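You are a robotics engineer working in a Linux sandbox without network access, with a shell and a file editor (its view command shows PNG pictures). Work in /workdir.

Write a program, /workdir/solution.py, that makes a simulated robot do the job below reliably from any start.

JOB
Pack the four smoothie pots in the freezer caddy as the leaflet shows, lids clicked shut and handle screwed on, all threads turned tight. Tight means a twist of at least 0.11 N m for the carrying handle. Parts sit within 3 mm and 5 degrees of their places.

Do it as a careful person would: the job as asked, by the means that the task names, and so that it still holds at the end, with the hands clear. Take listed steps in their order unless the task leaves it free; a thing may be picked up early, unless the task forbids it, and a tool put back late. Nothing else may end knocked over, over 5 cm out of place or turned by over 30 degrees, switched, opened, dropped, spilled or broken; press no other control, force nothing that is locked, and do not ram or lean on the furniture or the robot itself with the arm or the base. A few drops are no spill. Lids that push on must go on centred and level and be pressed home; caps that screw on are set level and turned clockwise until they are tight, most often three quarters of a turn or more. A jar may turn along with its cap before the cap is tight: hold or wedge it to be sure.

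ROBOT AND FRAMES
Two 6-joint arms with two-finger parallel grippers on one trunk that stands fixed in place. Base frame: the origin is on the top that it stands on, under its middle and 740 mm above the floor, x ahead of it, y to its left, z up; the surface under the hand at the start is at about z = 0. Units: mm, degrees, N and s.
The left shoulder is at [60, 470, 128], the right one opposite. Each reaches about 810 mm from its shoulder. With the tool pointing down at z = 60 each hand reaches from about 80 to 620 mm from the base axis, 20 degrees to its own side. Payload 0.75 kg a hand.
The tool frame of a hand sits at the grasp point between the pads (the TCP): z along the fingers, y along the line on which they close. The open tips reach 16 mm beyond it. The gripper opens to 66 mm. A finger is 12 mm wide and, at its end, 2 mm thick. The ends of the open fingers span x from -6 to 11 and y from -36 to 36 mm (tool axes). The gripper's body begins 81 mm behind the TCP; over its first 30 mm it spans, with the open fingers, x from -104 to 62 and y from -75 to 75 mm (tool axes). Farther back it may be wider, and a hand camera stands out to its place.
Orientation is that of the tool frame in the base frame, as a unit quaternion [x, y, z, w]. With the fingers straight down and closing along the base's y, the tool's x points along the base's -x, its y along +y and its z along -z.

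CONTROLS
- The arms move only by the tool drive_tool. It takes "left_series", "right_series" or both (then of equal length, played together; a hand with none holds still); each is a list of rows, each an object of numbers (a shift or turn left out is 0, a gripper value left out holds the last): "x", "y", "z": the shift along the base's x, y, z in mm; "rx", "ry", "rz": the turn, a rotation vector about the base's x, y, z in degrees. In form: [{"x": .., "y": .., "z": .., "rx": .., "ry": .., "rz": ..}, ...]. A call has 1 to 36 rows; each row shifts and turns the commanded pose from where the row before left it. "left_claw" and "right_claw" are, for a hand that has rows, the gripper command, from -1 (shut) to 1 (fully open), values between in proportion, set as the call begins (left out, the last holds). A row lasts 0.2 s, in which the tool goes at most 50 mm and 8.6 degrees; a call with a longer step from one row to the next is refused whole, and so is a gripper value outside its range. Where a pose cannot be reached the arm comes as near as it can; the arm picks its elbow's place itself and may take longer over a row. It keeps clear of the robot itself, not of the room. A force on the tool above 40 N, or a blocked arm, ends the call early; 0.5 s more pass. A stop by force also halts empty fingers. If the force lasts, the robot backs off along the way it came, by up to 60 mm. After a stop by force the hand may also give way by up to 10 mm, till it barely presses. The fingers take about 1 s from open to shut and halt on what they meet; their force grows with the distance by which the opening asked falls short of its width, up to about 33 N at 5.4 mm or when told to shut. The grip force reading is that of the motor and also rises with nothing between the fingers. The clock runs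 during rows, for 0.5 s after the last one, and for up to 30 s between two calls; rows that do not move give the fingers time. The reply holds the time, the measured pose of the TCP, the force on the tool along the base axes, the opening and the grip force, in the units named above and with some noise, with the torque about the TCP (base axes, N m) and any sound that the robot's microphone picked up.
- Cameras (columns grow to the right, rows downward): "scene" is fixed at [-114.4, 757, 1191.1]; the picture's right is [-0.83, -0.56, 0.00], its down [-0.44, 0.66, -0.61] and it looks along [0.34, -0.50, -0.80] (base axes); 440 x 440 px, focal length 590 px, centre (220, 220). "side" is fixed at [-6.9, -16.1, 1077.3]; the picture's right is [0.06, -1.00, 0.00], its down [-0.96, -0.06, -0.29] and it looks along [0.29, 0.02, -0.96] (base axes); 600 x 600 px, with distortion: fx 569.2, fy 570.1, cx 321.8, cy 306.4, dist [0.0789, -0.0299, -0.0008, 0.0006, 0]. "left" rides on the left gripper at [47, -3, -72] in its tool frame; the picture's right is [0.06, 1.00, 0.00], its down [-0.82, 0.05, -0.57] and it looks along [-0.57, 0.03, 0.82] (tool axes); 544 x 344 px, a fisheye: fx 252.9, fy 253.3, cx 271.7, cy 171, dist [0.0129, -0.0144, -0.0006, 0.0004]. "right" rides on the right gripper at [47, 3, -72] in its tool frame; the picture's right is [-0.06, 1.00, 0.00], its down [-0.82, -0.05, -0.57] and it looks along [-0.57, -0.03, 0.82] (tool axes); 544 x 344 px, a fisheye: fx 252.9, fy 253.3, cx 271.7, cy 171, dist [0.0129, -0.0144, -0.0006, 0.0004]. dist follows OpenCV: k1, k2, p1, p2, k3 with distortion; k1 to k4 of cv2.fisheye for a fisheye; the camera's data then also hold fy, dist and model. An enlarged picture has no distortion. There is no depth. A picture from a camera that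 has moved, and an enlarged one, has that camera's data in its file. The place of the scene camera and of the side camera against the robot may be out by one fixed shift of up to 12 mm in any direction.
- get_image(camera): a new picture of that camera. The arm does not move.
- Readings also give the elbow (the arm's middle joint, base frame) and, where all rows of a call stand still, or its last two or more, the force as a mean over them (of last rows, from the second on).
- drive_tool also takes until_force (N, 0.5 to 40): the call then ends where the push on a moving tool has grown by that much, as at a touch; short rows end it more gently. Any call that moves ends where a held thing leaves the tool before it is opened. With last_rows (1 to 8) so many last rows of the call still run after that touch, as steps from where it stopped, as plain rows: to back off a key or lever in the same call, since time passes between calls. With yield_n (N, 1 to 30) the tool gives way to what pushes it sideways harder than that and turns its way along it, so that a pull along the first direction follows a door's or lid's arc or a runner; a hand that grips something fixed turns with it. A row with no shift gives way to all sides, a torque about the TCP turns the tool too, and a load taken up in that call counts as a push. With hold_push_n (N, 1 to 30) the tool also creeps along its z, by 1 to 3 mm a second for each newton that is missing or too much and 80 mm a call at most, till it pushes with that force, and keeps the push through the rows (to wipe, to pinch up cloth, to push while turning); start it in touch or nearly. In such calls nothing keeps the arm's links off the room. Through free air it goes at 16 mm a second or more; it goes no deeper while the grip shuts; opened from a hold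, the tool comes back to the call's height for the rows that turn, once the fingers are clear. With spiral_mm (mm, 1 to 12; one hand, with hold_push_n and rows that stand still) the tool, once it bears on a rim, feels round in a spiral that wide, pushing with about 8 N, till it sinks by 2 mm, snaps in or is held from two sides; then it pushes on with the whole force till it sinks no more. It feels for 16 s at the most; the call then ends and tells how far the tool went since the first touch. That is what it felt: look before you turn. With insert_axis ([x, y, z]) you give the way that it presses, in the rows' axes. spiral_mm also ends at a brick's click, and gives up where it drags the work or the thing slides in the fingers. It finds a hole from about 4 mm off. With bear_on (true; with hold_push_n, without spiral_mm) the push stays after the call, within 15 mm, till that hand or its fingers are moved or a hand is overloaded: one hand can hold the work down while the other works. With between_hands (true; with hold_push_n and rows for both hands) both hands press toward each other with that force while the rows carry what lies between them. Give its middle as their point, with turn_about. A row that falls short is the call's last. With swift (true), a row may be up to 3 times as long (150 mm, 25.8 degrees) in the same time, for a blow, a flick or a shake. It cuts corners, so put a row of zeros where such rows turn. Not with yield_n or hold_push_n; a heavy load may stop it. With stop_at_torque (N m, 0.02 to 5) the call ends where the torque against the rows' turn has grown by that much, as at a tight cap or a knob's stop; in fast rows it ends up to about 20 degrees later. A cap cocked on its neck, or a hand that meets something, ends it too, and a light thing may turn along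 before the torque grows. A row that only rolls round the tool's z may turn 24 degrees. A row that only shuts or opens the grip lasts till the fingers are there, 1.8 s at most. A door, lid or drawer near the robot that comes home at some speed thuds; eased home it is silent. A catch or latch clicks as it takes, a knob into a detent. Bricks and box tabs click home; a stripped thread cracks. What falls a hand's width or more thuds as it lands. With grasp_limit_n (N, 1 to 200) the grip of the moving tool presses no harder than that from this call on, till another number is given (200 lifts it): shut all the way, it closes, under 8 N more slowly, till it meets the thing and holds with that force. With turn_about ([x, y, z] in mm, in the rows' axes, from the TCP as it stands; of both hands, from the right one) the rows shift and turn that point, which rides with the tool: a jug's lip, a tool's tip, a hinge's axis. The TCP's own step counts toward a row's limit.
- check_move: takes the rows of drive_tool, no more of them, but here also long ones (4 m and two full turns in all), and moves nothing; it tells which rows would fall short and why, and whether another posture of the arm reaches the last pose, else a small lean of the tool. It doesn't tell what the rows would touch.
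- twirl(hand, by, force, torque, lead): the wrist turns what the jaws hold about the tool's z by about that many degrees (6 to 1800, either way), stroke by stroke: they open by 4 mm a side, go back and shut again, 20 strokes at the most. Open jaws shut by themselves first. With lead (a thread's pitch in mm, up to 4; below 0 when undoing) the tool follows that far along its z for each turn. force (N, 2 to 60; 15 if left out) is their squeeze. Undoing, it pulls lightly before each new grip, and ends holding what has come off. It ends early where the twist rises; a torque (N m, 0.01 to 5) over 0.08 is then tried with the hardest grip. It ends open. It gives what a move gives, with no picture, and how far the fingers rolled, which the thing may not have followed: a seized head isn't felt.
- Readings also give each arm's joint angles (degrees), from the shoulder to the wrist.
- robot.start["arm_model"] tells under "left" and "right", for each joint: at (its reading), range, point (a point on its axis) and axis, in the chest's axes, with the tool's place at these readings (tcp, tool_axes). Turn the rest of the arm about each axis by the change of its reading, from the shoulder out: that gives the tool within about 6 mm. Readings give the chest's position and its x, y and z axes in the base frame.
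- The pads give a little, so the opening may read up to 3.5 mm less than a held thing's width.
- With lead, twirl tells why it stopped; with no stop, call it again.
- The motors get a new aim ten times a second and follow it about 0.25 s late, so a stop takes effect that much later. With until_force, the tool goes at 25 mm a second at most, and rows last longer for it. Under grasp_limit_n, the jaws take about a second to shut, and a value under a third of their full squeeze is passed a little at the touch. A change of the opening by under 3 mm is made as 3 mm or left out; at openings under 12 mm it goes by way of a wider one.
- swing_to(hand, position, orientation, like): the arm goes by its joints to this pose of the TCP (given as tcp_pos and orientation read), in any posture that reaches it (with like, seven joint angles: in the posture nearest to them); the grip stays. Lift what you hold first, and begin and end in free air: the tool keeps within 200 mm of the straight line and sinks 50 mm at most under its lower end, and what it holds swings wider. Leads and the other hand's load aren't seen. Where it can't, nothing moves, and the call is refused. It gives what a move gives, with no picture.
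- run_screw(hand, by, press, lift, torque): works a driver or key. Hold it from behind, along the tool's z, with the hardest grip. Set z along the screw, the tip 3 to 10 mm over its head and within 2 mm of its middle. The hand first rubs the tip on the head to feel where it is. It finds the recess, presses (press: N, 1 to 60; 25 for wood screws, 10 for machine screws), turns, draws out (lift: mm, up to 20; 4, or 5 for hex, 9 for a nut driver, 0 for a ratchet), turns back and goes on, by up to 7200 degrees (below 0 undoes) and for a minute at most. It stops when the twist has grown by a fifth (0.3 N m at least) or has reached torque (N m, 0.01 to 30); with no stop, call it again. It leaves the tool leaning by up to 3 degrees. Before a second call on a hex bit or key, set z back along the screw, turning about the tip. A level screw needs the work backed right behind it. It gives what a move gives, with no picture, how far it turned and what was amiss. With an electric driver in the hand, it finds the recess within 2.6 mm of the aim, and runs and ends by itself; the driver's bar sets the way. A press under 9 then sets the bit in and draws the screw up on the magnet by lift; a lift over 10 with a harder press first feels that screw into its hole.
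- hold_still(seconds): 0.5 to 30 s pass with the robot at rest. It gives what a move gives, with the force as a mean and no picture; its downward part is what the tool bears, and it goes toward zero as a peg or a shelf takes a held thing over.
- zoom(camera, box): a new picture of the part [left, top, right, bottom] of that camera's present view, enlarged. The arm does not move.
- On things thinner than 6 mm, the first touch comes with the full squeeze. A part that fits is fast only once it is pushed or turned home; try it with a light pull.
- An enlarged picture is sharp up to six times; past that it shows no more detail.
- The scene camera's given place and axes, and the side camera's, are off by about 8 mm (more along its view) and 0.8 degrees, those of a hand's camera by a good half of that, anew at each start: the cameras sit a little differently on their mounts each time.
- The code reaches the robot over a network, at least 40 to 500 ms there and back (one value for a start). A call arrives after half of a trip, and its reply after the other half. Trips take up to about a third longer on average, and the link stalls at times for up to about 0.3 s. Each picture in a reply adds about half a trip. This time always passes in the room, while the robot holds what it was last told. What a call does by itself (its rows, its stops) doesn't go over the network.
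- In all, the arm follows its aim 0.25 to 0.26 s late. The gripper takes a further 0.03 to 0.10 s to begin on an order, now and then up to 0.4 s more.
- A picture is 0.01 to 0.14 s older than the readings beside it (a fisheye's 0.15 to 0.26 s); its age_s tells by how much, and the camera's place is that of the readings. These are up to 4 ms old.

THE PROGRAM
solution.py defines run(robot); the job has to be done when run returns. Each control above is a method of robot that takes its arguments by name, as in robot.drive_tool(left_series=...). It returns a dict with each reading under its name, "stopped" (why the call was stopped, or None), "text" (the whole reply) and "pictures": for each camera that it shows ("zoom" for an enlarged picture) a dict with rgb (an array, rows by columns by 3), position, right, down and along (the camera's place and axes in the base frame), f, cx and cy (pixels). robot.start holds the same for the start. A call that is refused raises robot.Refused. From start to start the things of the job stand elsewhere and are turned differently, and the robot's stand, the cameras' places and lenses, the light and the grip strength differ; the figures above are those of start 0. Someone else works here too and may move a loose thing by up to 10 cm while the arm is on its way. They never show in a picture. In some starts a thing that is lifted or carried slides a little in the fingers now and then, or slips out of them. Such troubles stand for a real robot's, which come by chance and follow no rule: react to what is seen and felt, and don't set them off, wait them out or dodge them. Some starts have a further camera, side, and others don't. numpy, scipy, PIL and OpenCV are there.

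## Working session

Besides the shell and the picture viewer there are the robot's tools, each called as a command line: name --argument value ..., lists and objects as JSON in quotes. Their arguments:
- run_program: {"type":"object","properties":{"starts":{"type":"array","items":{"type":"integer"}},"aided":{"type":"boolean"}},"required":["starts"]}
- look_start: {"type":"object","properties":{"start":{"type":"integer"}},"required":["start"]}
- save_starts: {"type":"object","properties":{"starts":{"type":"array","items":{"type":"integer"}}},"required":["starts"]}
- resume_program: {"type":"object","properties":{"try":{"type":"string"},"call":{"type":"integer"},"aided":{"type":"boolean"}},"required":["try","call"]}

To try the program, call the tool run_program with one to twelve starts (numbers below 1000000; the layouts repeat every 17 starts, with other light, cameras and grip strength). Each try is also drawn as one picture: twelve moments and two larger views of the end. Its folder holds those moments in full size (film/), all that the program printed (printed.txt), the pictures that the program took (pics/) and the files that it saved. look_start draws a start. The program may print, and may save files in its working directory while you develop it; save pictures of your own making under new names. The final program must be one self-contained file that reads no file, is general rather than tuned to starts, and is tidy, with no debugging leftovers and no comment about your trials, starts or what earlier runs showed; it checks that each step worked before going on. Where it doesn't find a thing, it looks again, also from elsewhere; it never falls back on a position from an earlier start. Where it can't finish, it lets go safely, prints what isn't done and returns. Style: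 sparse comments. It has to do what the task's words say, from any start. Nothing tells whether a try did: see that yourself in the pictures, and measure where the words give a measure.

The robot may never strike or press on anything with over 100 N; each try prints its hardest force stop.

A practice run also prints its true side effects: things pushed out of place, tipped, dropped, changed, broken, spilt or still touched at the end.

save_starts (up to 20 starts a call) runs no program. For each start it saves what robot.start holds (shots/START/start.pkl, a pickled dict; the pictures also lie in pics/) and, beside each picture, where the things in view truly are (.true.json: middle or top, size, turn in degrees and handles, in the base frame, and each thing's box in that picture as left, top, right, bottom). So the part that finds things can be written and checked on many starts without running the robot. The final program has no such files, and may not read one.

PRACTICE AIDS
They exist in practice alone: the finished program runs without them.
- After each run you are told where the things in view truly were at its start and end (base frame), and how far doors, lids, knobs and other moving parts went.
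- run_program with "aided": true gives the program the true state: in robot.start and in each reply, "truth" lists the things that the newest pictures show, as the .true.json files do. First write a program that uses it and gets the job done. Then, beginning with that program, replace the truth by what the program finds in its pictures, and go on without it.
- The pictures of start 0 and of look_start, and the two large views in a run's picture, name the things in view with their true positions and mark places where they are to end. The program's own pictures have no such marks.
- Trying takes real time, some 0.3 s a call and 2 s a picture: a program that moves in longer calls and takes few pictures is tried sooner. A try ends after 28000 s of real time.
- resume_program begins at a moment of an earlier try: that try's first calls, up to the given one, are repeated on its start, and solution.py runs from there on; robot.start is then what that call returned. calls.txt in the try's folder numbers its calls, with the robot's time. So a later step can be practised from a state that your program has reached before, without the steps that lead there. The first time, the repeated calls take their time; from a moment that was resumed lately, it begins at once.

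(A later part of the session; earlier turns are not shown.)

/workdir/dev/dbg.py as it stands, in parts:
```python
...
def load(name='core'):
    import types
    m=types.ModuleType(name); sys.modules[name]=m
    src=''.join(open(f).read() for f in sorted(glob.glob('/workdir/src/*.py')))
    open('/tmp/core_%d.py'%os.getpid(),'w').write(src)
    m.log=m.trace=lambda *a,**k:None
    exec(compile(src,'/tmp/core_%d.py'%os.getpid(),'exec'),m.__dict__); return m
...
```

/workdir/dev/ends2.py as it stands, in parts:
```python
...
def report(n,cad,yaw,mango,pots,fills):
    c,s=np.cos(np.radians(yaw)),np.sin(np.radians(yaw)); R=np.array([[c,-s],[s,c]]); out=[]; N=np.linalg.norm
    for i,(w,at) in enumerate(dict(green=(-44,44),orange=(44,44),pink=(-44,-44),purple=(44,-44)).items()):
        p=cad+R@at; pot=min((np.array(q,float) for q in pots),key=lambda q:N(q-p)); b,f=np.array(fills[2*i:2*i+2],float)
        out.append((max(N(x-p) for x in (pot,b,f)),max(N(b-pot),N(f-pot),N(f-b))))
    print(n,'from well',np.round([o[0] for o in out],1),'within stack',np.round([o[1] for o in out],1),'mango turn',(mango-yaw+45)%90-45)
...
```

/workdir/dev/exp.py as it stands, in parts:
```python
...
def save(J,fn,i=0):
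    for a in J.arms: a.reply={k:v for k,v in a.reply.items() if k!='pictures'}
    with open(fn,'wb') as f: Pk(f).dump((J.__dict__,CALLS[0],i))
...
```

```bash
cd /workdir; cat src/j_place.py; cat dev/ends2.py
```

```text
class Placer(Hands):
    """Lines parts up with their places on the caddy, and looks how they sit there."""

    def __init__(self, robot):
        super().__init__(robot)
        self.centres = {well: [np.array(at, float)] for well, at in [*WELLS.items(), ("stud", (0, 0))]}

    def seat(self, well, height, on=1):
        """A place in the caddy's frame, in line with a well (0) or, once they are in it, its pot (1) or block (2)."""
        return frame(pos=(*self.centres[well][:on + 1][-1], height))

    def sight(self, arm, target):
        """Looks at the caddy; gives the tool pose that puts the load, or else the tool, at the target."""
        view = arm.look(box=LOAD_BOX)
        if arm.load is None:
            return self.caddy_in(view) @ target
        self.in_hand(arm, view)
        caddy = self.caddy_in(view)
        log("  load at", (inverse(caddy) @ arm.load.pose)[:3, 3] - target[:3, 3], truth=(arm.load, target))  #dev
        return caddy @ target @ inverse(arm.load.held)

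    def line_up(self, arm, target, above, across, along, level=1.5):
        """Moves and looks in turn till the load is this far above its target; gives the tool pose at the target."""
        for slack in (1, 1, 1, 1, 1.3, 1.6, 2, 2.5, 3):
            goal = self.sight(arm, target)
            pose = self.raised(arm, goal, goal[2, 3] + above)
            miss = difference(pose, arm.pose)
            if max(norm(miss[:2]) / across, abs(miss[2]) / along, norm(miss[3:5]) / level, abs(miss[5]) / 2) < slack:
                log("  lined up", miss, arm.q)  #dev
                return goal
            arm.settle(pose, 0.75 * across, 0.75 * along, 8, 0.6 * level)
        raise Trouble("the %s hand can't be lined up with the caddy" % arm.side)

    def hover(self, arm, target, over, across=0.8):
        """Brings the load over its target, with its foot at the height over; gives the tool pose at the target."""
        foot = target[2, 3] - arm.load.kind.half
        goal = self.room.caddy @ target @ inverse(arm.load.held)
        self.travel(arm, self.raised(arm, goal, goal[2, 3] + RIM + 20 - foot))
        goal = self.sight(arm, target)
        arm.go(self.raised(arm, goal, goal[2, 3] + over + 2 - foot), 10)
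        arm.settle(self.raised(arm, goal, goal[2, 3] + over - foot), across, 1.2, 4)
        return self.line_up(arm, target, over - foot, across, 1.5)

    def seated(self, thing, seat, spread, well=None):
        """Looks whether a part is at its seat, and where those under it in the well are.

        Gives its pose in the seat's frame, or None.
        """
        kind, point = thing.kind, carry(self.room.caddy, seat[:3, 3]) + UP * 20
        distance, slant = (220, 32) if kind is HANDLE else (150, 0) if kind in FILLINGS else (160, 20)
        arms = sorted(self.arms, key=lambda arm: norm((point - arm.shoulder)[:2]) - 1000 * (arm is self.active))
        if not any(self.face(arm, point, distance, slant, 0, most) for most in (8, 48) for arm in arms):
            raise Trouble("the %s can't be looked at" % kind.name)
        view = self.active.look(box=[150, 0, 394, 244])
        caddy = self.caddy_in(view)
        for under in self.room.in_well(well) if well else ():
            layer, reach = (1, 2) if under.kind is POT else (2, 5)
            first = caddy @ self.seat(well, under.at[2], layer)
            pose = slide(under.kind, view, first, reach)[0]
            pose, share = fit(under.kind, [view], pose, (3, 3, 0.1, 0.1, 0.1, 1), first=first)
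            log("  under", under.kind.name, round(share, 2), (inverse(caddy) @ pose)[:2, 3] - WELLS[well])  #dev
            if share > 0.4:
                self.centres[well][layer] = (inverse(caddy) @ pose)[:2, 3]
        first = caddy @ seat
        pose = fit(kind, [view], slide(kind, view, first, 2 if kind is POT else 9)[0], spread, first=first)[0]
        share, off = agreement(kind, [view], pose), inverse(first) @ pose
        log("  seated", kind.name, round(share, 2), off[:3, 3], "tilt", round(tilt_of(off), 1), "yaw", round(wrap(bearing(off[:3, 0]), 90), 1), self.active.side, thing.grip and thing.grip.lean, view=(kind, pose, view), truth=(thing, seat))  #dev
        if share < (0.4 if kind is POT else 0.3):
            return None
        thing.pose, thing.measured = self.room.caddy @ seat @ off, True
        return off

    def clearance(self, inside, outside, well):
        """How far one finger in a pot and one beside it stay from the pots, the deck and the stud (caddy's frame)."""
        walls = norm(outside[:, None, :2] - [self.centres[name][1] for name in WELLS]) - POT.radius
        own = POT_INSIDE - norm(inside[:, :2] - self.centres[well][1])
        return min(np.maximum(own, inside[:, 2] - RIM).min(), np.maximum(walls.min(1), outside[:, 2] - RIM).min(),
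                   np.maximum(norm(outside[:, :2]) - 7, outside[:, 2] - STUD).min(), outside[:, 2].min() - DECK)

    def nudges(self, kind, well, pose, shift, on_top):
        """Ways for a finger in the pot to shift a part by a change of the opening: (strain, tool, opening, change)."""
        way, across = unit(shift), np.cross(UP, unit(shift))
        sink = 0 if on_top else 7.5 if kind is STRAWBERRY else 3.5
        senses, rolls = ((1, -1), (0,)) if on_top else ((1,), range(-12, 13, 6))
        for side, opens, roll, lean, width in product((-1, 1), senses, rolls, range(-24, 25, 8), (16, 26, 36)):
            y = side * opens * way
            rot = turn(across * roll) @ turn(way * lean) @ np.c_[np.cross(UP, y), y, -UP]
            inside, outside = (finger_end(width, s) @ rot.T for s in (side, -side))
            tip = inside[:6].mean(0)
            tip[2] = inside[:6, 2].min() if on_top else tip[2]
            options = []
            for a, b in product(range(-8, 9, 4), repeat=2) if on_top else product((0.5, 1.0, 1.6), (-2, 0, 2)):
                tool = frame(rot, pose[:3, 3] + UP * (kind.half - sink) + across * b + way * a * on_top - tip)
                stroke = norm(shift) + a * (not on_top)
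                if not on_top:
                    gap = side_gap(kind, inverse(tool) @ pose, width, side)
                    tool[:3, 3] += way * (gap / np.cos(np.radians(roll)) - a)
                elif np.hypot(a, abs(b) + 6) > kind.radius:
                    continue
                room = min(self.clearance(inside + tool[:3, 3] + t * way, outside + tool[:3, 3] - t * way, well)
                           for t in (0, stroke))
                if room > 0.3:
                    tight = 3 * max(2 - room, 0) + (np.hypot(a, b) / 8 if on_top else 2 * (1.6 - a) + abs(b) / 4)
                    options.append((tight + max(roll / 4, -roll / 24) + abs(lean) / 12, tool, width, side, opens))
            yield from sorted(options, key=lambda option: option[0])[:1]

    def nudge(self, thing, well, shift, on_top):
        """Shifts a filling in its pot with one finger, which pushes its side or drags it by its top."""
        kind, pose = thing.kind, inverse(self.room.caddy) @ thing.pose

        def options():
            for strain, target, *rest in self.nudges(kind, well, pose, shift, on_top):
                for arm in self.arms:
                    tool = self.room.caddy @ target
                    q, back = (arm.solve(tool @ frame(pos=-UP * out)) for out in (0, 45))
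                    if q is not None and back is not None and self.room.gap(carry(tool, hand_points(36)[-80:])) > 6:
                        yield strain + stretch(back) + abs(q[5]) / 250 + (arm is not self.active), arm, target, *rest

        strain, *choice = least(options())
        if strain == np.inf:
            return False
        arm, target, width, side, opens = choice
        log("  nudge", kind.name, shift, "on top" if on_top else "side", round(strain, 1), arm.side, width, side, opens, "z", target[:3, 2])  #dev
        depth = (RIM + 4 - carry(target, PINCH)[2]) / -target[2, 2]
        above = target @ frame(pos=-UP * depth)
        self.travel(arm, self.raised(arm, self.room.caddy @ above, above[2, 3] + 25), width)
        arm.go(self.room.caddy @ above, 8)
        self.line_up(arm, above, 0, 1.2, 2)
        goal = self.sight(arm, target)
        short = 3.0 if on_top else 8.5 if kind is STRAWBERRY else 5.0
        arm.go(goal @ frame(pos=-UP * (short + 2)), 5)
        goal = self.line_up(arm, target @ frame(pos=-UP * short), 0, 1.1 if on_top else 0.7, 1.5)
        goal = goal @ frame(pos=UP * short)
        arm.go(goal, 2)
        if on_top:
            before = arm.pose  #dev
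            arm.bear_down(arm.solve(goal), 2)
            log("  pressed", difference(arm.pose, goal), difference(arm.pose, before), arm.force)  #dev
            before = arm.pose  #dev
            arm.jaws(arm.width + opens * max(2 * norm(shift), 3.2))
            log("  dragged", difference(arm.pose, before)[:3] @ self.room.caddy[:3, :3], arm.width, arm.force)  #dev
        else:
            arm.settle(goal, 0.8, 0.8, 3)
            tool = target @ inverse(self.sight(arm, target)) @ arm.pose
            gap = side_gap(kind, inverse(tool) @ pose, arm.width, side)
            log("  beside", gap, difference(tool, target))  #dev
            arm.jaws(arm.width + max(2 * (max(gap, 0) + norm(shift)), 3.2))
            arm.jaws(arm.width - 3.5)
        lifted = arm.pose
        arm.go(lifted @ frame(pos=-UP * 6), 1.5)
        arm.go(lifted @ frame(pos=-UP * depth), 6)
        return True


def side_gap(kind, pose, width, side):
    """How far a part at this pose in the tool frame is from the back of one finger."""
    _, y, z = carry(pose, kind.cloud).T
    return np.min((side * y - width / 2 - 2 - TAPER * (TIP - z))[z < TIP + 0.5], initial=30)
import numpy as np
def report(n,cad,yaw,mango,pots,fills):
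    c,s=np.cos(np.radians(yaw)),np.sin(np.radians(yaw)); R=np.array([[c,-s],[s,c]]); out=[]; N=np.linalg.norm
    for i,(w,at) in enumerate(dict(green=(-44,44),orange=(44,44),pink=(-44,-44),purple=(44,-44)).items()):
        p=cad+R@at; pot=min((np.array(q,float) for q in pots),key=lambda q:N(q-p)); b,f=np.array(fills[2*i:2*i+2],float)
        out.append((max(N(x-p) for x in (pot,b,f)),max(N(b-pot),N(f-pot),N(f-b))))
    print(n,'from well',np.round([o[0] for o in out],1),'within stack',np.round([o[1] for o in out],1),'mango turn',(mango-yaw+45)%90-45)
if __name__=='__main__':
    report(136,(251,6),-170,11,[(200,42),(215,-44),(287,57),(301,-29)],[(301,-30),(300,-30),(215,-44),(215,-45),(287,56),(287,57),(200,43),(200,42)])
    report(137,(358,-32),-88,-88,[(315,-77),(403,-75),(313,12),(401,14)],[(400,13),(401,13),(403,-75),(403,-75),(313,12),(312,12),(315,-76),(318,-76)])
    report(138,(322,49),5,-85,[(370,10),(282,2),(362,98),(274,90)],[(275,89),(276,89),(361,99),(363,99),(282,2),(282,2),(370,10),(370,12)])
    report(139,(348,46),-90,95,[(304,3),(392,2),(303,91),(391,90)],[(390,90),(392,90),(392,3),(391,3),(303,90),(304,89),(303,3),(305,2)])
    report(140,(348,15),-4,176,[(389,-33),(395,56),(300,-25),(308,62)],[(308,62),(307,63),(395,56),(394,56),(300,-25),(300,-24),(388,-33),(389,-34)])
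    report(141,(209,8),178,-93,[(254,51),(163,-33),(166,55),(250,-37)],[(250,-37),(250,-36),(162,-33),(162,-34),(254,51),(254,51),(166,54),(166,55)])
    report(142,(354,-44),-84,-175,[(402,-84),(306,-4),(314,-93),(393,5)],[(393,6),(393,7),(402,-85),(402,-85),(306,-4),(307,-6),(314,-93),(316,-92)])
    report(143,(374,-49),-96,-96,[(326,-89),(421,-10),(334,0),(412,-97)],[(420,-10),(420,-10),(412,-97),(412,-97),(332,0),(333,-1),(325,-89),(325,-90)])
    report(144,(378,62),-90,-89,[(335,19),(422,19),(334,107),(421,107)],[(421,107),(421,107),(422,20),(421,20),(335,107),(336,107),(335,19),(335,19)])
    report(145,(208,11),-179,-90,[(163,56),(164,-33),(252,56),(252,-32)],[(253,-32),(253,-31),(163,-33),(163,-33),(253,56),(252,56),(164,56),(164,55)])
    report(146,(359,60),-96,-5,[(310,20),(407,99),(320,108),(399,12)],[(407,100),(406,99),(398,12),(399,12),(319,108),(319,109),(310,21),(310,21)])
    report(147,(372,-41),-95,-95,[(324,-81),(420,-1),(332,7),(411,-89)],[(420,-1),(419,-2),(412,-89),(412,-90),(332,6),(332,8),(323,-81),(324,-81)])
```

```bash
cd /workdir; cmp solution.py dev/final_055.py && echo same; cat src/k_job.py
```

```text
same


# ---------------------------------------------------------------- the job

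POT_PLAY = 1.1  # by which a pot slides in its well when its lid is pressed on
LID_SHUT = 75.0
HANDLE_SEATED = 85.4
TIGHT = 0.26  # N m as read, which includes about 0.06 of the wrist's friction
STROKE_END = 150.0
TRIES = 8
NUDGES = 9


class Job(Placer):
    """The leaflet's steps, each with its check."""

    def __init__(self, robot):
        super().__init__(robot)
        self.doubts = []

    def put_pot(self, pot, well):
        arm, target = self.fetch(pot, self.seat(well, WELL_FLOOR + POT.half), well)
        goal = self.hover(arm, target, DECK + 3)
        for _ in range(4):
            if self.sink(arm, target, goal):
                return self.let_go(arm, OPEN)
            arm.go(self.raised(arm, arm.pose, goal[2, 3] + 27), 4)
            goal = self.line_up(arm, target, 25, 0.6, 1.5)
        raise Trouble("the pot does not enter its well")

    def sink(self, arm, target, goal):
        """Lowers a pot into its well; tells whether it went down without catching."""
        for height in (19, 14):
            arm.settle(moved(goal, UP * height), 0.8, 1.5, 3)
        height = (arm.pose - self.sight(arm, target))[2, 3]
        log("  pot down", height, difference(goal, arm.pose))  #dev
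        if height > 17:
            return False
        # From here on the well guides the pot.
        goal = moved(arm.pose, -UP * height)
        arm.settle(moved(goal, UP * 8), 1.2, 1.5, 2)
        log("  pot down", 8, difference(goal, arm.pose))  #dev
        if (arm.pose - goal)[2, 3] > 11.5:
            return False
        arm.settle(moved(goal, UP * 1.5), 1.2, 1.5, 2)
        log("  pot down", 1.5, difference(goal, arm.pose))  #dev
        arm.go(moved(goal, -UP * 0.5), 3)
        return True

    def pot_is_in(self, pot, well):
        off = self.seated(pot, self.seat(well, WELL_FLOOR + POT.half), (1, 1, 1, 1, 1, 1))
        if off is None or norm(off[:3, 3]) > 3 or tilt_of(off) > 3:
            return False
        self.centres[well].append(WELLS[well] + np.clip(0.75 * off[:2, 3], -1, 1))
        return True

    def put_filling(self, thing, well):
        """The fingers don't fit into the pot: they lower the part as far as they can and let it go there."""
        arm, target = self.fetch(thing, self.seat(well, RIM + 3), well)
        goal = self.hover(arm, target, RIM + 4, 1.2)
        width = 2 * thing.kind.radius + 2.5
        fingers = carry(inverse(thing.held), np.r_[finger_end(width, -1), finger_end(width, 1)])
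        lower = target[2, 3] - RIM - 1.5 + fingers[norm(fingers[:, :2]) > POT_INSIDE - 0.8, 2].min()
        target[2, 3] -= lower
        arm.go(moved(goal, UP * (2.5 - lower)), 5)
        arm.settle(moved(goal, -UP * lower), 0.5, 0.9, 4, 0.25)
        self.line_up(arm, target, 0, 0.6, 1.1, 0.4)
        arm.load, thing.pose, thing.held = None, arm.pose @ thing.held, None
        arm.jaws(width)
        arm.jaws(arm.width - 6)
        self.rise(arm, 25, 8)

    def filling_is_in(self, thing, well):
        """Looks for the part in its pot and nudges it till the stack is centred. A block slides with its fruit."""
        kind, fruit, stack = thing.kind, thing.kind is FRUIT[well], self.centres[well]
        seat = self.seat(well, POT_BED + kind.half + 2 * BLOCKS[well].half * fruit)
        pushed = None
        for count in range(NUDGES + 1):
            off = self.seated(thing, seat, (5, 5, 0.3, 2, 2, 10), well)
            if off is None:
                return False
            at = (seat @ off)[:2, 3]
            layers = np.array(stack[2:] + [at])
            slip, shift = np.r_[layers[0] - at, 0], np.r_[stack[1] - layers.mean(0), 0]
            worst = max(norm(layers - stack[1]).max() + POT_PLAY, norm(slip) + 0.3)
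            log("  stack", round(worst, 1), np.array(stack[1:] + [at]).ravel() - np.tile(stack[0], len(stack)))  #dev
            if worst < min(2.5 + 0.07 * count, 2.8) or count == NUDGES:
                break
            in_vain, pushed = pushed is not None and (at - pushed[0]) @ pushed[1] < 0.7, None
            if norm(slip) > (1.2 if kind is STRAWBERRY else 2.2) or fruit and norm(shift) < 1:
                slip = slip * (abs(slip) == abs(slip).max()) if kind.square else slip
                if not in_vain and self.nudge(thing, well, slip, False):
                    pushed = at, unit(slip[:2])
                    continue
                # This makes room for the finger beside the fruit.
                shift = slip
            if not self.nudge(thing, well, shift, True):
                break
        if worst > 3 or tilt_of(off) > 5 or kind.square and abs(wrap(bearing(off[:3, 0]), 90)) > 5:
            self.doubts.append("the %s may be over 3 mm or 5 degrees from its place" % kind.name)
        stack.append(at)
        return True

    def put_lid(self, lid, well):
        arm, target = self.fetch(lid, self.seat(well, LID_SHUT + 2.5), well)
        for each in self.arms:
            each.sounds.clear()
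        goal = self.hover(arm, target, RIM + 3)
        arm.go(goal, 4)
        self.let_go(arm, OPEN)

    def lid_is_on(self, lid, well):
        off = self.seated(lid, self.seat(well, LID_SHUT + 1), (3, 3, 2, 5, 5, 1))
        return off is not None and norm(off[:2, 3]) < 2.5 and off[2, 3] < 3 and tilt_of(off) < 3.5

    def clicked(self):
        return any(re.search("snap|click", sound) for arm in self.arms for sound in arm.sounds)

    def press_lid(self, well):
        """Presses a lid home with the fingertips, harder and harder till it clicks."""
        lid = next(thing for thing in self.room.in_well(well) if thing.kind is LID)

        def poses():
            for arm, lean, yaw in product(self.arms, range(0, 41, 8), (0, -45, 45)):
                tool = arm.posed(carry(lid.pose, [0, 0, LID.half]), yaw, lean)
                tool[:3, 3] -= tool[:3, :3] @ [6.0 * (lean > 0), 0, TIP]
                q = arm.solve(moved(tool, UP * 12))
                if q is not None and self.room.gap(carry(tool, hand_points(20)), self.room.in_well(well)) > 4:
                    yield lean / 10 + abs(yaw) / 90 + 1.5 * stretch(q) + 2 * (arm is not self.active), arm, tool

        strain, *choice = least(poses())
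        if strain == np.inf:
            raise Trouble("no hand can reach the lid")
        arm, tool = choice
        self.travel(arm, self.raised(arm, tool, tool[2, 3] + 25), 20)
        arm.settle(moved(tool, UP * 6), 1.2, 2, 6)
        arm.go(tool, 3)
        q = arm.solve(tool)
        for force in (8, 13, 18, 23, 28, 33):
            arm.bear_down(q, force)
            log("  press", force, difference(arm.pose, tool)[:3], arm.force, arm.sounds)  #dev
            if self.clicked() or arm.force[2] > 35:
                break
        arm.go(moved(tool, UP * 15), 6)
        if not self.clicked():
            raise Trouble("the lid does not click shut")

    def put_handle(self, handle, well):
        """Lowers the handle onto the stud; where it only stands on the stud's top, feels for it a little aside."""
        arm, target = self.fetch(handle, self.seat(well, HANDLE_SEATED))
        goal = self.hover(arm, target, STUD + 3.5)
        for x, y in ((0, 0), (-1.7, 0), (1.7, 0), (0, -1.7), (0, 1.7), (-3.2, 0), (3.2, 0)):
            aside = moved(goal, goal[:3, :2] @ (x, y))
            for height in (15, 11, 7, 4, 2):
                arm.settle(self.raised(arm, aside, aside[2, 3] + height), 0.8, 2, 4 if height == 15 else 2)
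                log("  handle down", height, difference(aside, arm.pose), arm.force)  #dev
            goal = self.sight(arm, target)
            if (arm.pose - goal)[2, 3] < 7.5:
                self.stroke(arm)
                return self.let_go(arm, 54)
        raise Trouble("the handle does not go onto the stud")

    def handle_is_on(self, handle, well):
        off = self.seated(handle, self.seat(well, HANDLE_SEATED), (0.5, 0.5, 3, 1, 1, 1))
        return off is not None and norm(off[:2, 3]) < 2.5 and off[2, 3] < 6 and tilt_of(off) < 4

    def stroke(self, arm):
        """One clockwise stroke with a light push; tells whether the twist rose."""
        arm.bear_down(arm.q, 2)
        free = arm.roll(STROKE_END - arm.spin * arm.q[5], 4, stop_at_torque=0.1)
        log("  stroke", free, arm.q, arm.twist, arm.force, arm.pose[2, 3])  #dev
        return not free

    def tighten(self, arm):
        """Creeps on till the twist has read tight twice; tells whether it did."""
        firm = 0
        for _ in range(14):
            arm.roll(2, 1, rest=3)
            log("  tighten", arm.q[5], arm.twist, arm.width)  #dev
            firm += arm.twist > TIGHT
            if firm == 2 or arm.twist > 1.4 * TIGHT:
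                return True
        return False

    def screw_handle(self):
        handle = self.room.in_well("stud")[0]
        arm, held = handle.grip.arm, handle.grip.held

        def tool(spin):
            pose = arm.posed(self.room.caddy[:3, 3] + UP * handle.at[2], spin)
            return self.leaned(arm, pose @ frame(pos=-held[:3, 3]), handle.at + UP * 35, 4)

        self.travel(arm, self.raised(arm, tool(0), tool(0)[2, 3] + 45), 54)
        arm.go(moved(tool(0), UP * 3), 8)
        for _ in range(10):
            arm.go_joints(np.r_[arm.q[:5], -arm.spin * STROKE_END], 30)
            view = arm.look(box=LOAD_BOX)
            caddy = self.caddy_in(view)
            pose, _ = fit(HANDLE, [view], caddy @ self.seat("stud", handle.at[2]), (0.3, 0.3, 2, 0.3, 0.3, 1))
            handle.pose = self.room.caddy @ inverse(caddy) @ pose
            log("  handle", round(_, 2), (inverse(caddy) @ pose)[:3, 3], view=(HANDLE, pose, view))  #dev
            arm.settle(tool(STROKE_END), 0.8, 2, 6)
            arm.jaws(0, grasp_limit_n=HANDLE.force)
            if abs(arm.width + 1 - 2 * HANDLE.radius) > 4:
                raise Trouble("the handle is not between the fingers")
            tight = self.stroke(arm) and self.tighten(arm)
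            arm.jaws(54)
            if tight:
                break
        self.rise(arm, 45, 8)
        if not tight or not self.handle_is_on(handle, "stud") or handle.at[2] > HANDLE_SEATED + 1.8:
            raise Trouble("the handle is not screwed down tight")

    def place(self, kind, well, put, check):
        """Brings a part of this kind to its place, unless a mishap has already left it there."""
        place = carry(self.room.caddy, self.seat(well, 0)[:3, 3])
        thing = min((thing for thing in self.room.things if thing.kind is kind and not thing.well),
                    key=lambda thing: norm((thing.at - place)[:2]))
        if not (norm((thing.at - place)[:2]) < 50 and check(thing, well)):
            put(thing, well)
            if not check(thing, well):
                raise Trouble("the %s is not in its place" % kind.name)
        thing.well = well

    def steps(self):
        yield "calibrating the arms", self.calibrate
        yield "finding the parts", self.take_stock
        for well in WELLS:
            yield "pot in the %s well" % well, partial(self.place, POT, well, self.put_pot, self.pot_is_in)
        for well, kind in [*BLOCKS.items(), *FRUIT.items()]:
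            yield "%s in its pot" % kind.name, partial(self.place, kind, well, self.put_filling, self.filling_is_in)
        for well in WELLS:
            yield "lid on the %s pot" % well, partial(self.place, LID, well, self.put_lid, self.lid_is_on)
            yield "that lid clicked shut", partial(self.press_lid, well)
        yield "handle on the stud", partial(self.place, HANDLE, "stud", self.put_handle, self.handle_is_on)
        yield "handle turned tight", self.screw_handle

    def recover(self):
        """Puts back what a hand still holds, and gets the hand clear."""
        arm = self.active
        if arm is None:
            return
        thing = arm.load
        arm.drive([STILL])
        if thing is not None:
            if abs(arm.width + 2 - thing.grip.width) < 6:
                self.rise(arm, 55, 8)
                self.set_down(arm, thing.origin)
                return
            thing.assume(carry(arm.pose, thing.held[:3, 3])[:2])
            arm.load, thing.held = None, None
        elif arm.width > 8:
            arm.jaws(min(OPEN, arm.width + (12 if carry(arm.pose, PINCH)[2] < 60 or arm.pose[2, 3] > 110 else 0)))
        arm.unstick()
        self.rise(arm, 40, 10)

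    def persist(self, step):
        """Does a step, trying again after a mishap."""
        for attempt in range(TRIES):
            try:
                if attempt:
                    self.recover()
                    if self.room.bare is not None:
                        self.check_caddy(self.active or self.arms[0])
                return step()
            except MISHAPS as trouble:
                log("TROUBLE", trouble if isinstance(trouble, Trouble) else __import__("traceback").format_exc())  #dev
                last = trouble
        raise last

    def stand_clear(self):
        for _ in range(3):
            try:
                if self.active is not None:
                    self.recover()
                    self.park(self.active)
                return
            except MISHAPS as trouble:
                print("While clearing the hands:", trouble)


def run(robot):
    job = Job(robot)
    steps = list(job.steps())
    try:
        while steps:
            job.persist(steps[0][1])
            steps.pop(0)
    except MISHAPS as trouble:
        print("Stopped because %s. Not done: %s." % (trouble, "; ".join(name for name, _ in steps)))
    job.stand_clear()
    for doubt in job.doubts:
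        print("Not right:", doubt)
    if not steps and not job.doubts:
        print("The caddy is packed.")
```

run_program --starts '[148,149,150,151,152]'

```text
start 148: the program ran to its end; ended at 1942 s after 1019 calls; force stops 0; side effects: none; picture: runs/056_start148/film.png
truly, at the start (base frame, mm): freezer caddy middle [368.0, 58.0, 24.0], turned -89.0 degrees; freezer pot middle [473.0, 313.0, 39.0], turned -77.0 degrees; frozen spinach block middle [350.0, -190.0, 19.0], turned -90.0 degrees; banana chunk middle [257.0, -216.0, 20.0], turned 32.0 degrees; freezer pot middle [449.0, 204.0, 39.0], turned -120.0 degrees; frozen carrot block middle [433.0, -186.0, 19.0], turned 169.0 degrees; mango cube middle [178.0, -117.0, 11.0], turned 175.0 degrees; freezer pot middle [350.0, 320.0, 39.0], turned -90.0 degrees; frozen raspberry block middle [380.0, -317.0, 17.0], turned 160.0 degrees; hulled strawberry middle [306.0, -305.0, 22.0], turned -1.0 degrees; freezer pot middle [350.0, 230.0, 39.0], turned -90.0 degrees; frozen blueberry block middle [479.0, -265.0, 16.0], turned 88.0 degrees; kiwi chunk middle [350.0, -115.0, 17.0], turned -90.0 degrees; pot lid middle [332.0, 404.0, 14.0], turned 35.0 degrees; pot lid middle [113.0, 259.0, 6.0], turned -90.0 degrees; pot lid middle [197.0, 351.0, 11.0], turned -89.0 degrees
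truly, at the end (base frame, mm): freezer caddy middle [368.0, 58.0, 24.0], turned -89.0 degrees; freezer pot middle [325.0, 14.0, 45.0], turned -157.0 degrees; frozen spinach block middle [411.0, 103.0, 29.0], turned 73.0 degrees; banana chunk middle [413.0, 103.0, 52.0], turned -124.0 degrees; freezer pot middle [411.0, 103.0, 45.0], turned -93.0 degrees; frozen carrot block middle [413.0, 14.0, 29.0], turned -174.0 degrees; mango cube middle [412.0, 15.0, 51.0], turned 179.0 degrees; freezer pot middle [323.0, 102.0, 45.0], turned -93.0 degrees; frozen raspberry block middle [322.0, 102.0, 29.0], turned 154.0 degrees; hulled strawberry middle [323.0, 103.0, 54.0], turned -128.0 degrees; freezer pot middle [412.0, 15.0, 45.0], turned -82.0 degrees; frozen blueberry block middle [324.0, 15.0, 29.0], turned 17.0 degrees; kiwi chunk middle [325.0, 15.0, 49.0], turned -79.0 degrees; pot lid middle [325.0, 14.0, 75.0], turned 8.0 degrees; pot lid middle [412.0, 15.0, 75.0], turned -64.0 degrees; pot lid middle [323.0, 102.0, 75.0], turned 86.0 degrees
The caddy is packed.

start 149: the program ran to its end; ended at 1754 s after 911 calls; force stops 0; side effects: none; picture: runs/056_start149/film.png
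truly, at the start (base frame, mm): freezer caddy middle [351.0, -44.0, 24.0], turned -85.0 degrees; freezer pot middle [482.0, 224.0, 39.0], turned -41.0 degrees; frozen spinach block middle [272.0, -415.0, 18.0], turned -125.0 degrees; banana chunk middle [200.0, -348.0, 14.0], turned -95.0 degrees; freezer pot middle [440.0, 130.0, 39.0], turned -90.0 degrees; frozen carrot block middle [438.0, -190.0, 19.0], turned -173.0 degrees; mango cube middle [200.0, -215.0, 11.0], turned -40.0 degrees; freezer pot middle [383.0, 203.0, 39.0], turned 7.0 degrees; frozen raspberry block middle [256.0, -267.0, 19.0], turned 7.0 degrees; hulled strawberry middle [293.0, -349.0, 22.0], turned 122.0 degrees; freezer pot middle [457.0, 348.0, 39.0], turned 68.0 degrees; frozen blueberry block middle [357.0, -275.0, 19.0], turned 85.0 degrees; kiwi chunk middle [453.0, -293.0, 17.0], turned -163.0 degrees; pot lid middle [360.0, 122.0, 14.0], turned 114.0 degrees; pot lid middle [204.0, 390.0, 6.0], turned -86.0 degrees; pot lid middle [87.0, 186.0, 6.0], turned 179.0 degrees
truly, at the end (base frame, mm): freezer caddy middle [351.0, -44.0, 24.0], turned -85.0 degrees; freezer pot middle [303.0, -4.0, 45.0], turned -33.0 degrees; frozen spinach block middle [391.0, 4.0, 29.0], turned 28.0 degrees; banana chunk middle [390.0, 3.0, 52.0], turned -109.0 degrees; freezer pot middle [391.0, 4.0, 45.0], turned -102.0 degrees; frozen carrot block middle [399.0, -84.0, 29.0], turned 159.0 degrees; mango cube middle [397.0, -84.0, 51.0], turned 4.0 degrees; freezer pot middle [398.0, -84.0, 45.0], turned 7.0 degrees; frozen raspberry block middle [303.0, -4.0, 29.0], turned 23.0 degrees; hulled strawberry middle [302.0, -4.0, 54.0], turned 160.0 degrees; freezer pot middle [311.0, -93.0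, 45.0], turned 39.0 degrees; frozen blueberry block middle [311.0, -92.0, 29.0], turned 109.0 degrees; kiwi chunk middle [312.0, -93.0, 49.0], turned 172.0 degrees; pot lid middle [391.0, 4.0, 75.0], turned 110.0 degrees; pot lid middle [311.0, -93.0, 75.0], turned 99.0 degrees; pot lid middle [303.0, -4.0, 75.0], turned -139.0 degrees
The caddy is packed.

start 150: the program ran to its end; ended at 1890 s after 880 calls; force stops 0; side effects: none; picture: runs/056_start150/film.png
truly, at the start (base frame, mm): freezer caddy middle [355.0, 6.0, 24.0], turned -91.0 degrees; freezer pot middle [457.0, 264.0, 39.0], turned 138.0 degrees; frozen spinach block middle [286.0, -353.0, 19.0], turned -103.0 degrees; banana chunk middle [433.0, -182.0, 20.0], turned -60.0 degrees; freezer pot middle [440.0, 180.0, 39.0], turned -90.0 degrees; frozen carrot block middle [329.0, -219.0, 19.0], turned 13.0 degrees; mango cube middle [275.0, -165.0, 19.0], turned -90.0 degrees; freezer pot middle [353.0, 255.0, 39.0], turned -61.0 degrees; frozen raspberry block middle [233.0, -237.0, 19.0], turned 135.0 degrees; hulled strawberry middle [482.0, -352.0, 17.0], turned -161.0 degrees; freezer pot middle [344.0, 166.0, 39.0], turned 129.0 degrees; frozen blueberry block middle [386.0, -336.0, 19.0], turned -86.0 degrees; kiwi chunk middle [317.0, -274.0, 17.0], turned -6.0 degrees; pot lid middle [361.0, 408.0, 14.0], turned -100.0 degrees; pot lid middle [229.0, 417.0, 11.0], turned -110.0 degrees; pot lid middle [232.0, 294.0, 14.0], turned 104.0 degrees
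truly, at the end (base frame, mm): freezer caddy middle [355.0, 6.0, 24.0], turned -91.0 degrees; freezer pot middle [310.0, -37.0, 45.0], turned 102.0 degrees; frozen spinach block middle [397.0, 50.0, 29.0], turned -33.0 degrees; banana chunk middle [398.0, 50.0, 52.0], turned -41.0 degrees; freezer pot middle [398.0, -39.0, 45.0], turned -68.0 degrees; frozen carrot block middle [398.0, -39.0, 29.0], turned 24.0 degrees; mango cube middle [399.0, -37.0, 51.0], turned -89.0 degrees; freezer pot middle [311.0, 52.0, 45.0], turned -64.0 degrees; frozen raspberry block middle [311.0, 52.0, 29.0], turned 146.0 degrees; freezer pot middle [399.0, 50.0, 45.0], turned 125.0 degrees; frozen blueberry block middle [310.0, -36.0, 29.0], turned -48.0 degrees; kiwi chunk middle [311.0, -38.0, 49.0], turned 16.0 degrees; pot lid middle [311.0, 52.0, 75.0], turned 129.0 degrees; pot lid middle [310.0, -37.0, 75.0], turned 37.0 degrees; pot lid middle [398.0, -39.0, 75.0], turned 93.0 degrees; pot lid middle [399.0, 50.0, 75.0], turned -87.0 degrees
The caddy is packed.

start 151: the program ran to its end; ended at 2213 s after 1093 calls; force stops 0; side effects: none; picture: runs/056_start151/film.png
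truly, at the start (base frame, mm): freezer caddy middle [296.0, 1.0, 24.0], turned -88.0 degrees; freezer pot middle [449.0, 276.0, 36.0], turned -130.0 degrees; frozen spinach block middle [300.0, -240.0, 19.0], turned -90.0 degrees; banana chunk middle [201.0, -345.0, 20.0], turned 28.0 degrees; freezer pot middle [378.0, 167.0, 39.0], turned -151.0 degrees; frozen carrot block middle [403.0, -153.0, 19.0], turned 44.0 degrees; mango cube middle [165.0, -169.0, 15.0], turned -149.0 degrees; freezer pot middle [329.0, 280.0, 39.0], turned -117.0 degrees; frozen raspberry block middle [172.0, -222.0, 17.0], turned 40.0 degrees; hulled strawberry middle [399.0, -262.0, 22.0], turned -16.0 degrees; freezer pot middle [300.0, 180.0, 39.0], turned -90.0 degrees; frozen blueberry block middle [364.0, -366.0, 17.0], turned -172.0 degrees; kiwi chunk middle [282.0, -177.0, 17.0], turned 109.0 degrees; pot lid middle [221.0, 408.0, 14.0], turned 125.0 degrees; pot lid middle [1.0, 325.0, 6.0], turned 124.0 degrees; pot lid middle [103.0, 253.0, 6.0], turned -165.0 degrees
truly, at the end (base frame, mm): freezer caddy middle [296.0, 1.0, 24.0], turned -88.0 degrees; freezer pot middle [254.0, -44.0, 45.0], turned -98.0 degrees; frozen spinach block middle [338.0, 47.0, 29.0], turned -68.0 degrees; banana chunk middle [339.0, 47.0, 52.0], turned 51.0 degrees; freezer pot middle [338.0, 47.0, 45.0], turned -163.0 degrees; frozen carrot block middle [342.0, -42.0, 29.0], turned 19.0 degrees; mango cube middle [342.0, -41.0, 51.0], turned -177.0 degrees; freezer pot middle [250.0, 44.0, 45.0], turned -113.0 degrees; frozen raspberry block middle [249.0, 43.0, 29.0], turned -42.0 degrees; hulled strawberry middle [249.0, 44.0, 54.0], turned 24.0 degrees; freezer pot middle [341.0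, -42.0, 45.0], turned -82.0 degrees; frozen blueberry block middle [254.0, -44.0, 29.0], turned -46.0 degrees; kiwi chunk middle [255.0, -44.0, 49.0], turned 124.0 degrees; pot lid middle [250.0, 44.0, 75.0], turned -165.0 degrees; pot lid middle [254.0, -44.0, 75.0], turned -70.0 degrees; pot lid middle [341.0, -42.0, 75.0], turned -87.0 degrees
The caddy is packed.

start 152: the program ran to its end; ended at 1897 s after 1018 calls; force stops 0; side effects: none; picture: runs/056_start152/film.png
truly, at the start (base frame, mm): freezer caddy middle [344.0, 53.0, 24.0], turned -86.0 degrees; freezer pot middle [498.0, 315.0, 37.0], turned -167.0 degrees; frozen spinach block middle [253.0, -253.0, 19.0], turned -21.0 degrees; banana chunk middle [300.0, -322.0, 16.0], turned -108.0 degrees; freezer pot middle [440.0, 230.0, 39.0], turned -90.0 degrees; frozen carrot block middle [365.0, -111.0, 19.0], turned -165.0 degrees; mango cube middle [275.0, -115.0, 19.0], turned -90.0 degrees; freezer pot middle [350.0, 320.0, 39.0], turned -90.0 degrees; frozen raspberry block middle [376.0, -179.0, 19.0], turned -139.0 degrees; hulled strawberry middle [325.0, -261.0, 22.0], turned 145.0 degrees; freezer pot middle [350.0, 230.0, 39.0], turned -90.0 degrees; frozen blueberry block middle [390.0, -319.0, 17.0], turned -179.0 degrees; kiwi chunk middle [433.0, -186.0, 17.0], turned -179.0 degrees; pot lid middle [361.0, 435.0, 14.0], turned -27.0 degrees; pot lid middle [236.0, 446.0, 13.0], turned 114.0 degrees; pot lid middle [241.0, 319.0, 14.0], turned -78.0 degrees
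truly, at the end (base frame, mm): freezer caddy middle [344.0, 53.0, 24.0], turned -86.0 degrees; freezer pot middle [303.0, 7.0, 45.0], turned -54.0 degrees; frozen spinach block middle [384.0, 100.0, 29.0], turned 132.0 degrees; banana chunk middle [385.0, 101.0, 52.0], turned -166.0 degrees; freezer pot middle [391.0, 13.0, 45.0], turned -111.0 degrees; frozen carrot block middle [391.0, 13.0, 29.0], turned -178.0 degrees; mango cube middle [392.0, 14.0, 51.0], turned -86.0 degrees; freezer pot middle [297.0, 94.0, 45.0], turned -102.0 degrees; frozen raspberry block middle [296.0, 95.0, 29.0], turned -116.0 degrees; freezer pot middle [384.0, 101.0, 45.0], turned -99.0 degrees; frozen blueberry block middle [303.0, 8.0, 29.0], turned 107.0 degrees; kiwi chunk middle [303.0, 8.0, 49.0], turned -132.0 degrees; pot lid middle [297.0, 94.0, 75.0], turned -61.0 degrees; pot lid middle [303.0, 7.0, 75.0], turned -6.0 degrees; pot lid middle [391.0, 13.0, 75.0], turned -91.0 degrees; pot lid middle [384.0, 101.0, 75.0], turned -88.0 degrees
The caddy is packed.
```

```bash
cd /workdir; cat > dev/ends3.py <<'E'
from ends2 import report
report(148,(368,58),-89,179,[(325,14),(411,103),(323,102),(412,15)],[(411,103),(413,103),(413,14),(412,15),(322,102),(323,103),(324,15),(325,15)])
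report(149,(351,-44),-85,4,[(303,-4),(391,4),(398,-84),(311,-93)],[(391,4),(390,3),(399,-84),(397,-84),(303,-4),(302,-4),(311,-92),(312,-93)])
report(150,(355,6),-91,-89,[(310,-37),(398,-39),(311,52),(399,50)],[(397,50),(398,50),(398,-39),(399,-37),(311,52),(311,52),(310,-36),(311,-38)])
report(151,(296,1),-88,-177,[(254,-44),(338,47),(250,44),(341,-42)],[(338,47),(339,47),(342,-42),(342,-41),(249,43),(249,44),(254,-44),(255,-44)])
report(152,(344,53),-86,-86,[(303,7),(391,13),(297,94),(384,101)],[(384,100),(385,101),(391,13),(392,14),(296,95),(296,95),(303,8),(303,8)])
E
cd dev; python ends3.py; python ends2.py; cd ..; ls runs/056_start150 runs/056_start150/film; tail -5 runs/056_start150/calls.txt; cmp solution.py dev/final_055.py && echo same
```

```text
148 from well [1.8 0.8 1.8 1.9] within stack [2.  1.4 1.4 1.4] mango turn -2
149 from well [1.2 1.7 1.3 1.7] within stack [1.4 2.  1.  1.4] mango turn -1
150 from well [2.9 1.9 1.5 1.2] within stack [2.  2.2 0.  2.2] mango turn 2
151 from well [0.7 0.8 1.6 1.5] within stack [1.  1.4 1.4 1. ] mango turn 1
152 from well [1.3 2.1 1.6 2. ] within stack [1.4 1.4 1.4 1. ] mango turn 0
136 from well [2.  1.  1.  1.3] within stack [1.4 1.  1.  1. ] mango turn 1
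137 from well [0.8 0.8 1.6 2.9] within stack [1.4 0.  1.  3.2] mango turn 0
138 from well [1.7 2.5 0.7 3. ] within stack [2.2 2.  0.  2. ] mango turn 0
139 from well [2.  1.4 1.4 1.4] within stack [2.  1.4 2.2 2.2] mango turn 5
140 from well [1.1 1.  2.1 2. ] within stack [1.4 1.  1.  1.4] mango turn 0
141 from well [2.1 2.1 0.8 1.6] within stack [1.  1.4 0.  1. ] mango turn -1
142 from well [2.6 1.9 1.8 1.2] within stack [2.  1.  2.2 2.2] mango turn -1
143 from well [2.4 1.2 2.9 1.9] within stack [1.  0.  2.  1.4] mango turn 0
144 from well [1.4 2.2 2.2 1.4] within stack [0.  1.4 2.  0. ] mango turn 1
145 from well [1.2 1.9 1.8 1.9] within stack [1.4 1.  1.  1.4] mango turn -1
146 from well [1.4 0.9 1.1 1.1] within stack [1.4 1.  1.4 1. ] mango turn 1
147 from well [1.2 1.3 1.3 1.3] within stack [1.4 1.4 2.  1. ] mango turn 0
runs/056_start150:
calls.txt
film
film.png
pics
printed.txt
solution.py

runs/056_start150/film:
00_0s.png
01_53s.png
02_105s.png
03_189s.png
04_300s.png
05_462s.png
06_643s.png
07_840s.png
08_1037s.png
09_1284s.png
10_1579s.png
11_1890s.png
876 1880.7 s drive_tool
877 1881.8 s drive_tool
878 1883.2 s drive_tool
879 1885.5 s drive_tool
880 1889.3 s drive_tool
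same
```

View /workdir/runs/056_start150/film.png

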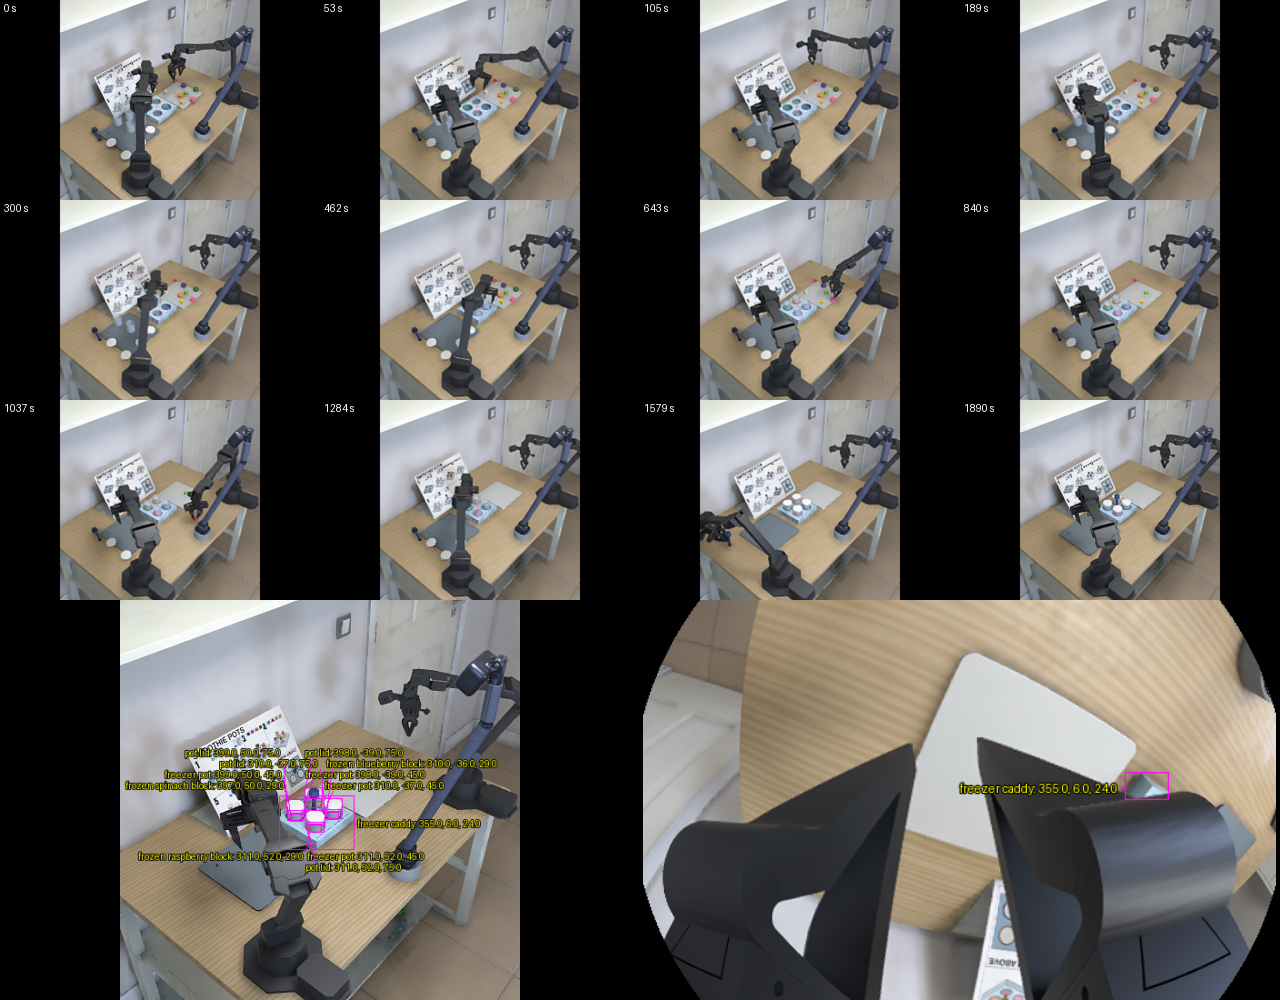

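View /workdir/runs/056_start152/film.png

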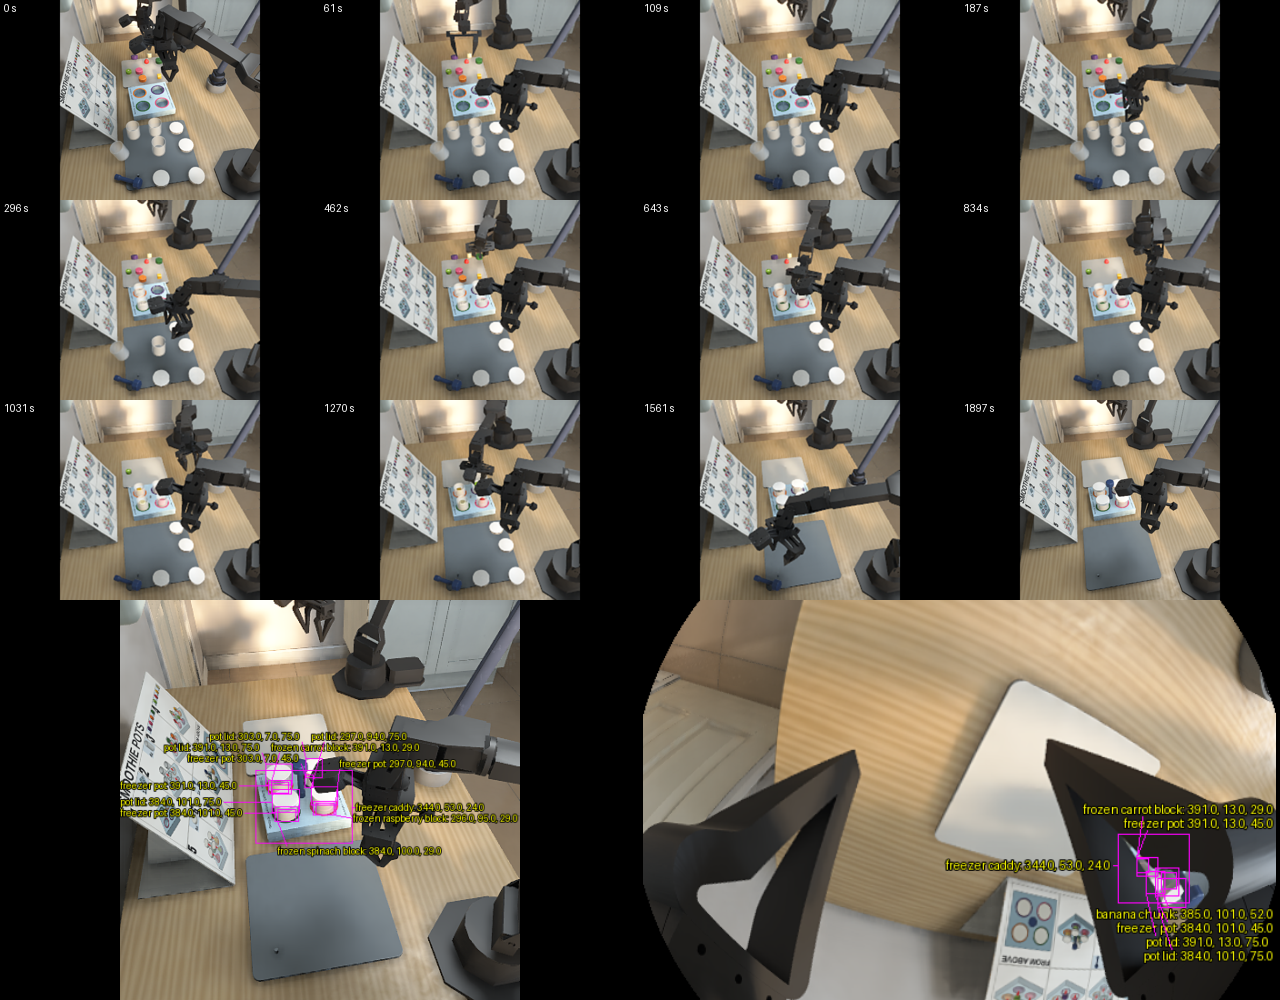

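```bash
cd /workdir; ls runs/056_start150/pics | wc -l; ls runs/056_start150/pics | head -8;  ls runs/056_start150/pics | tail -6; grep -c zoom runs/056_start150/calls.txt; python - <<'E'
import glob,json
for s in (150,152):
    fs=sorted(glob.glob(f'runs/056_start{s}/pics/*.json'))
    print(s,len(fs)); print(open(fs[-1]).read()[:600])
E
awk '{print $4}' runs/056_start150/calls.txt | sort | uniq -c
```

```text
424
000_left.json
000_left.png
000_right.json
000_right.png
000_scene.json
000_scene.png
000_side.json
000_side.png
902_zoom.json
902_zoom.png
915_zoom.json
915_zoom.png
941_zoom.json
941_zoom.png
187
150 212
{"position": [287.4, 104.9, 296.4], "right": [0.8049, 0.5933, 0.0052], "down": [0.3959, -0.5435, 0.7401], "along": [0.4419, -0.5938, -0.6724], "f": 429.5, "cx": 271.0, "cy": 393.1, "age_s": 0.188}
152 226
{"position": [312.0, 85.8, 208.8], "right": [0.7618, 0.6469, 0.0367], "down": [0.5134, -0.6372, 0.5748], "along": [0.3952, -0.419, -0.8175], "f": 299.8, "cx": 271.0, "cy": 297.8, "age_s": 0.202}
    668 drive_tool
     21 get_image
      4 swing_to
    187 zoom
```

```bash
cd /workdir; cat > dev/straw.py <<'E'
import glob,json,sys,numpy as np
from PIL import Image,ImageDraw
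rows=[]
for s,(x,y) in ((150,(311,52)),(152,(297,94))):
    got=[]
    for f in sorted(glob.glob(f'runs/056_start{s}/pics/*zoom.json'),key=lambda f:int(f.split('/')[-1].split('_')[0])):
        c=json.load(open(f)); d=np.array([x,y,60.])-c['position']
        R=np.array([c['right'],c['down'],c['along']]); p=R@d
        if np.hypot(*d[:2])<40 and 100<-d[2]<200:
            im=Image.open(f[:-5]+'.png').convert('RGB'); u,v=c['cx']+c['f']*p[0]/p[2],c['cy']+c['f']*p[1]/p[2]; r=c['f']*48/p[2]
            t=im.crop((int(u-r),int(v-r),int(u+r),int(v+r))).resize((300,300),Image.LANCZOS)
            ImageDraw.Draw(t).text((4,4),f"{s} call {f.split('/')[-1][:-10]}",fill=(255,255,0)); got.append(t)
    rows.append(got[-4:]); print(s,len(got))
W=Image.new('RGB',(1200,600))
for j,r in enumerate(rows):
    for i,t in enumerate(r): W.paste(t,(300*i,300*j))
W.save('dev/straw.png')
E
python dev/straw.py
```

```text
150 5
152 9
```

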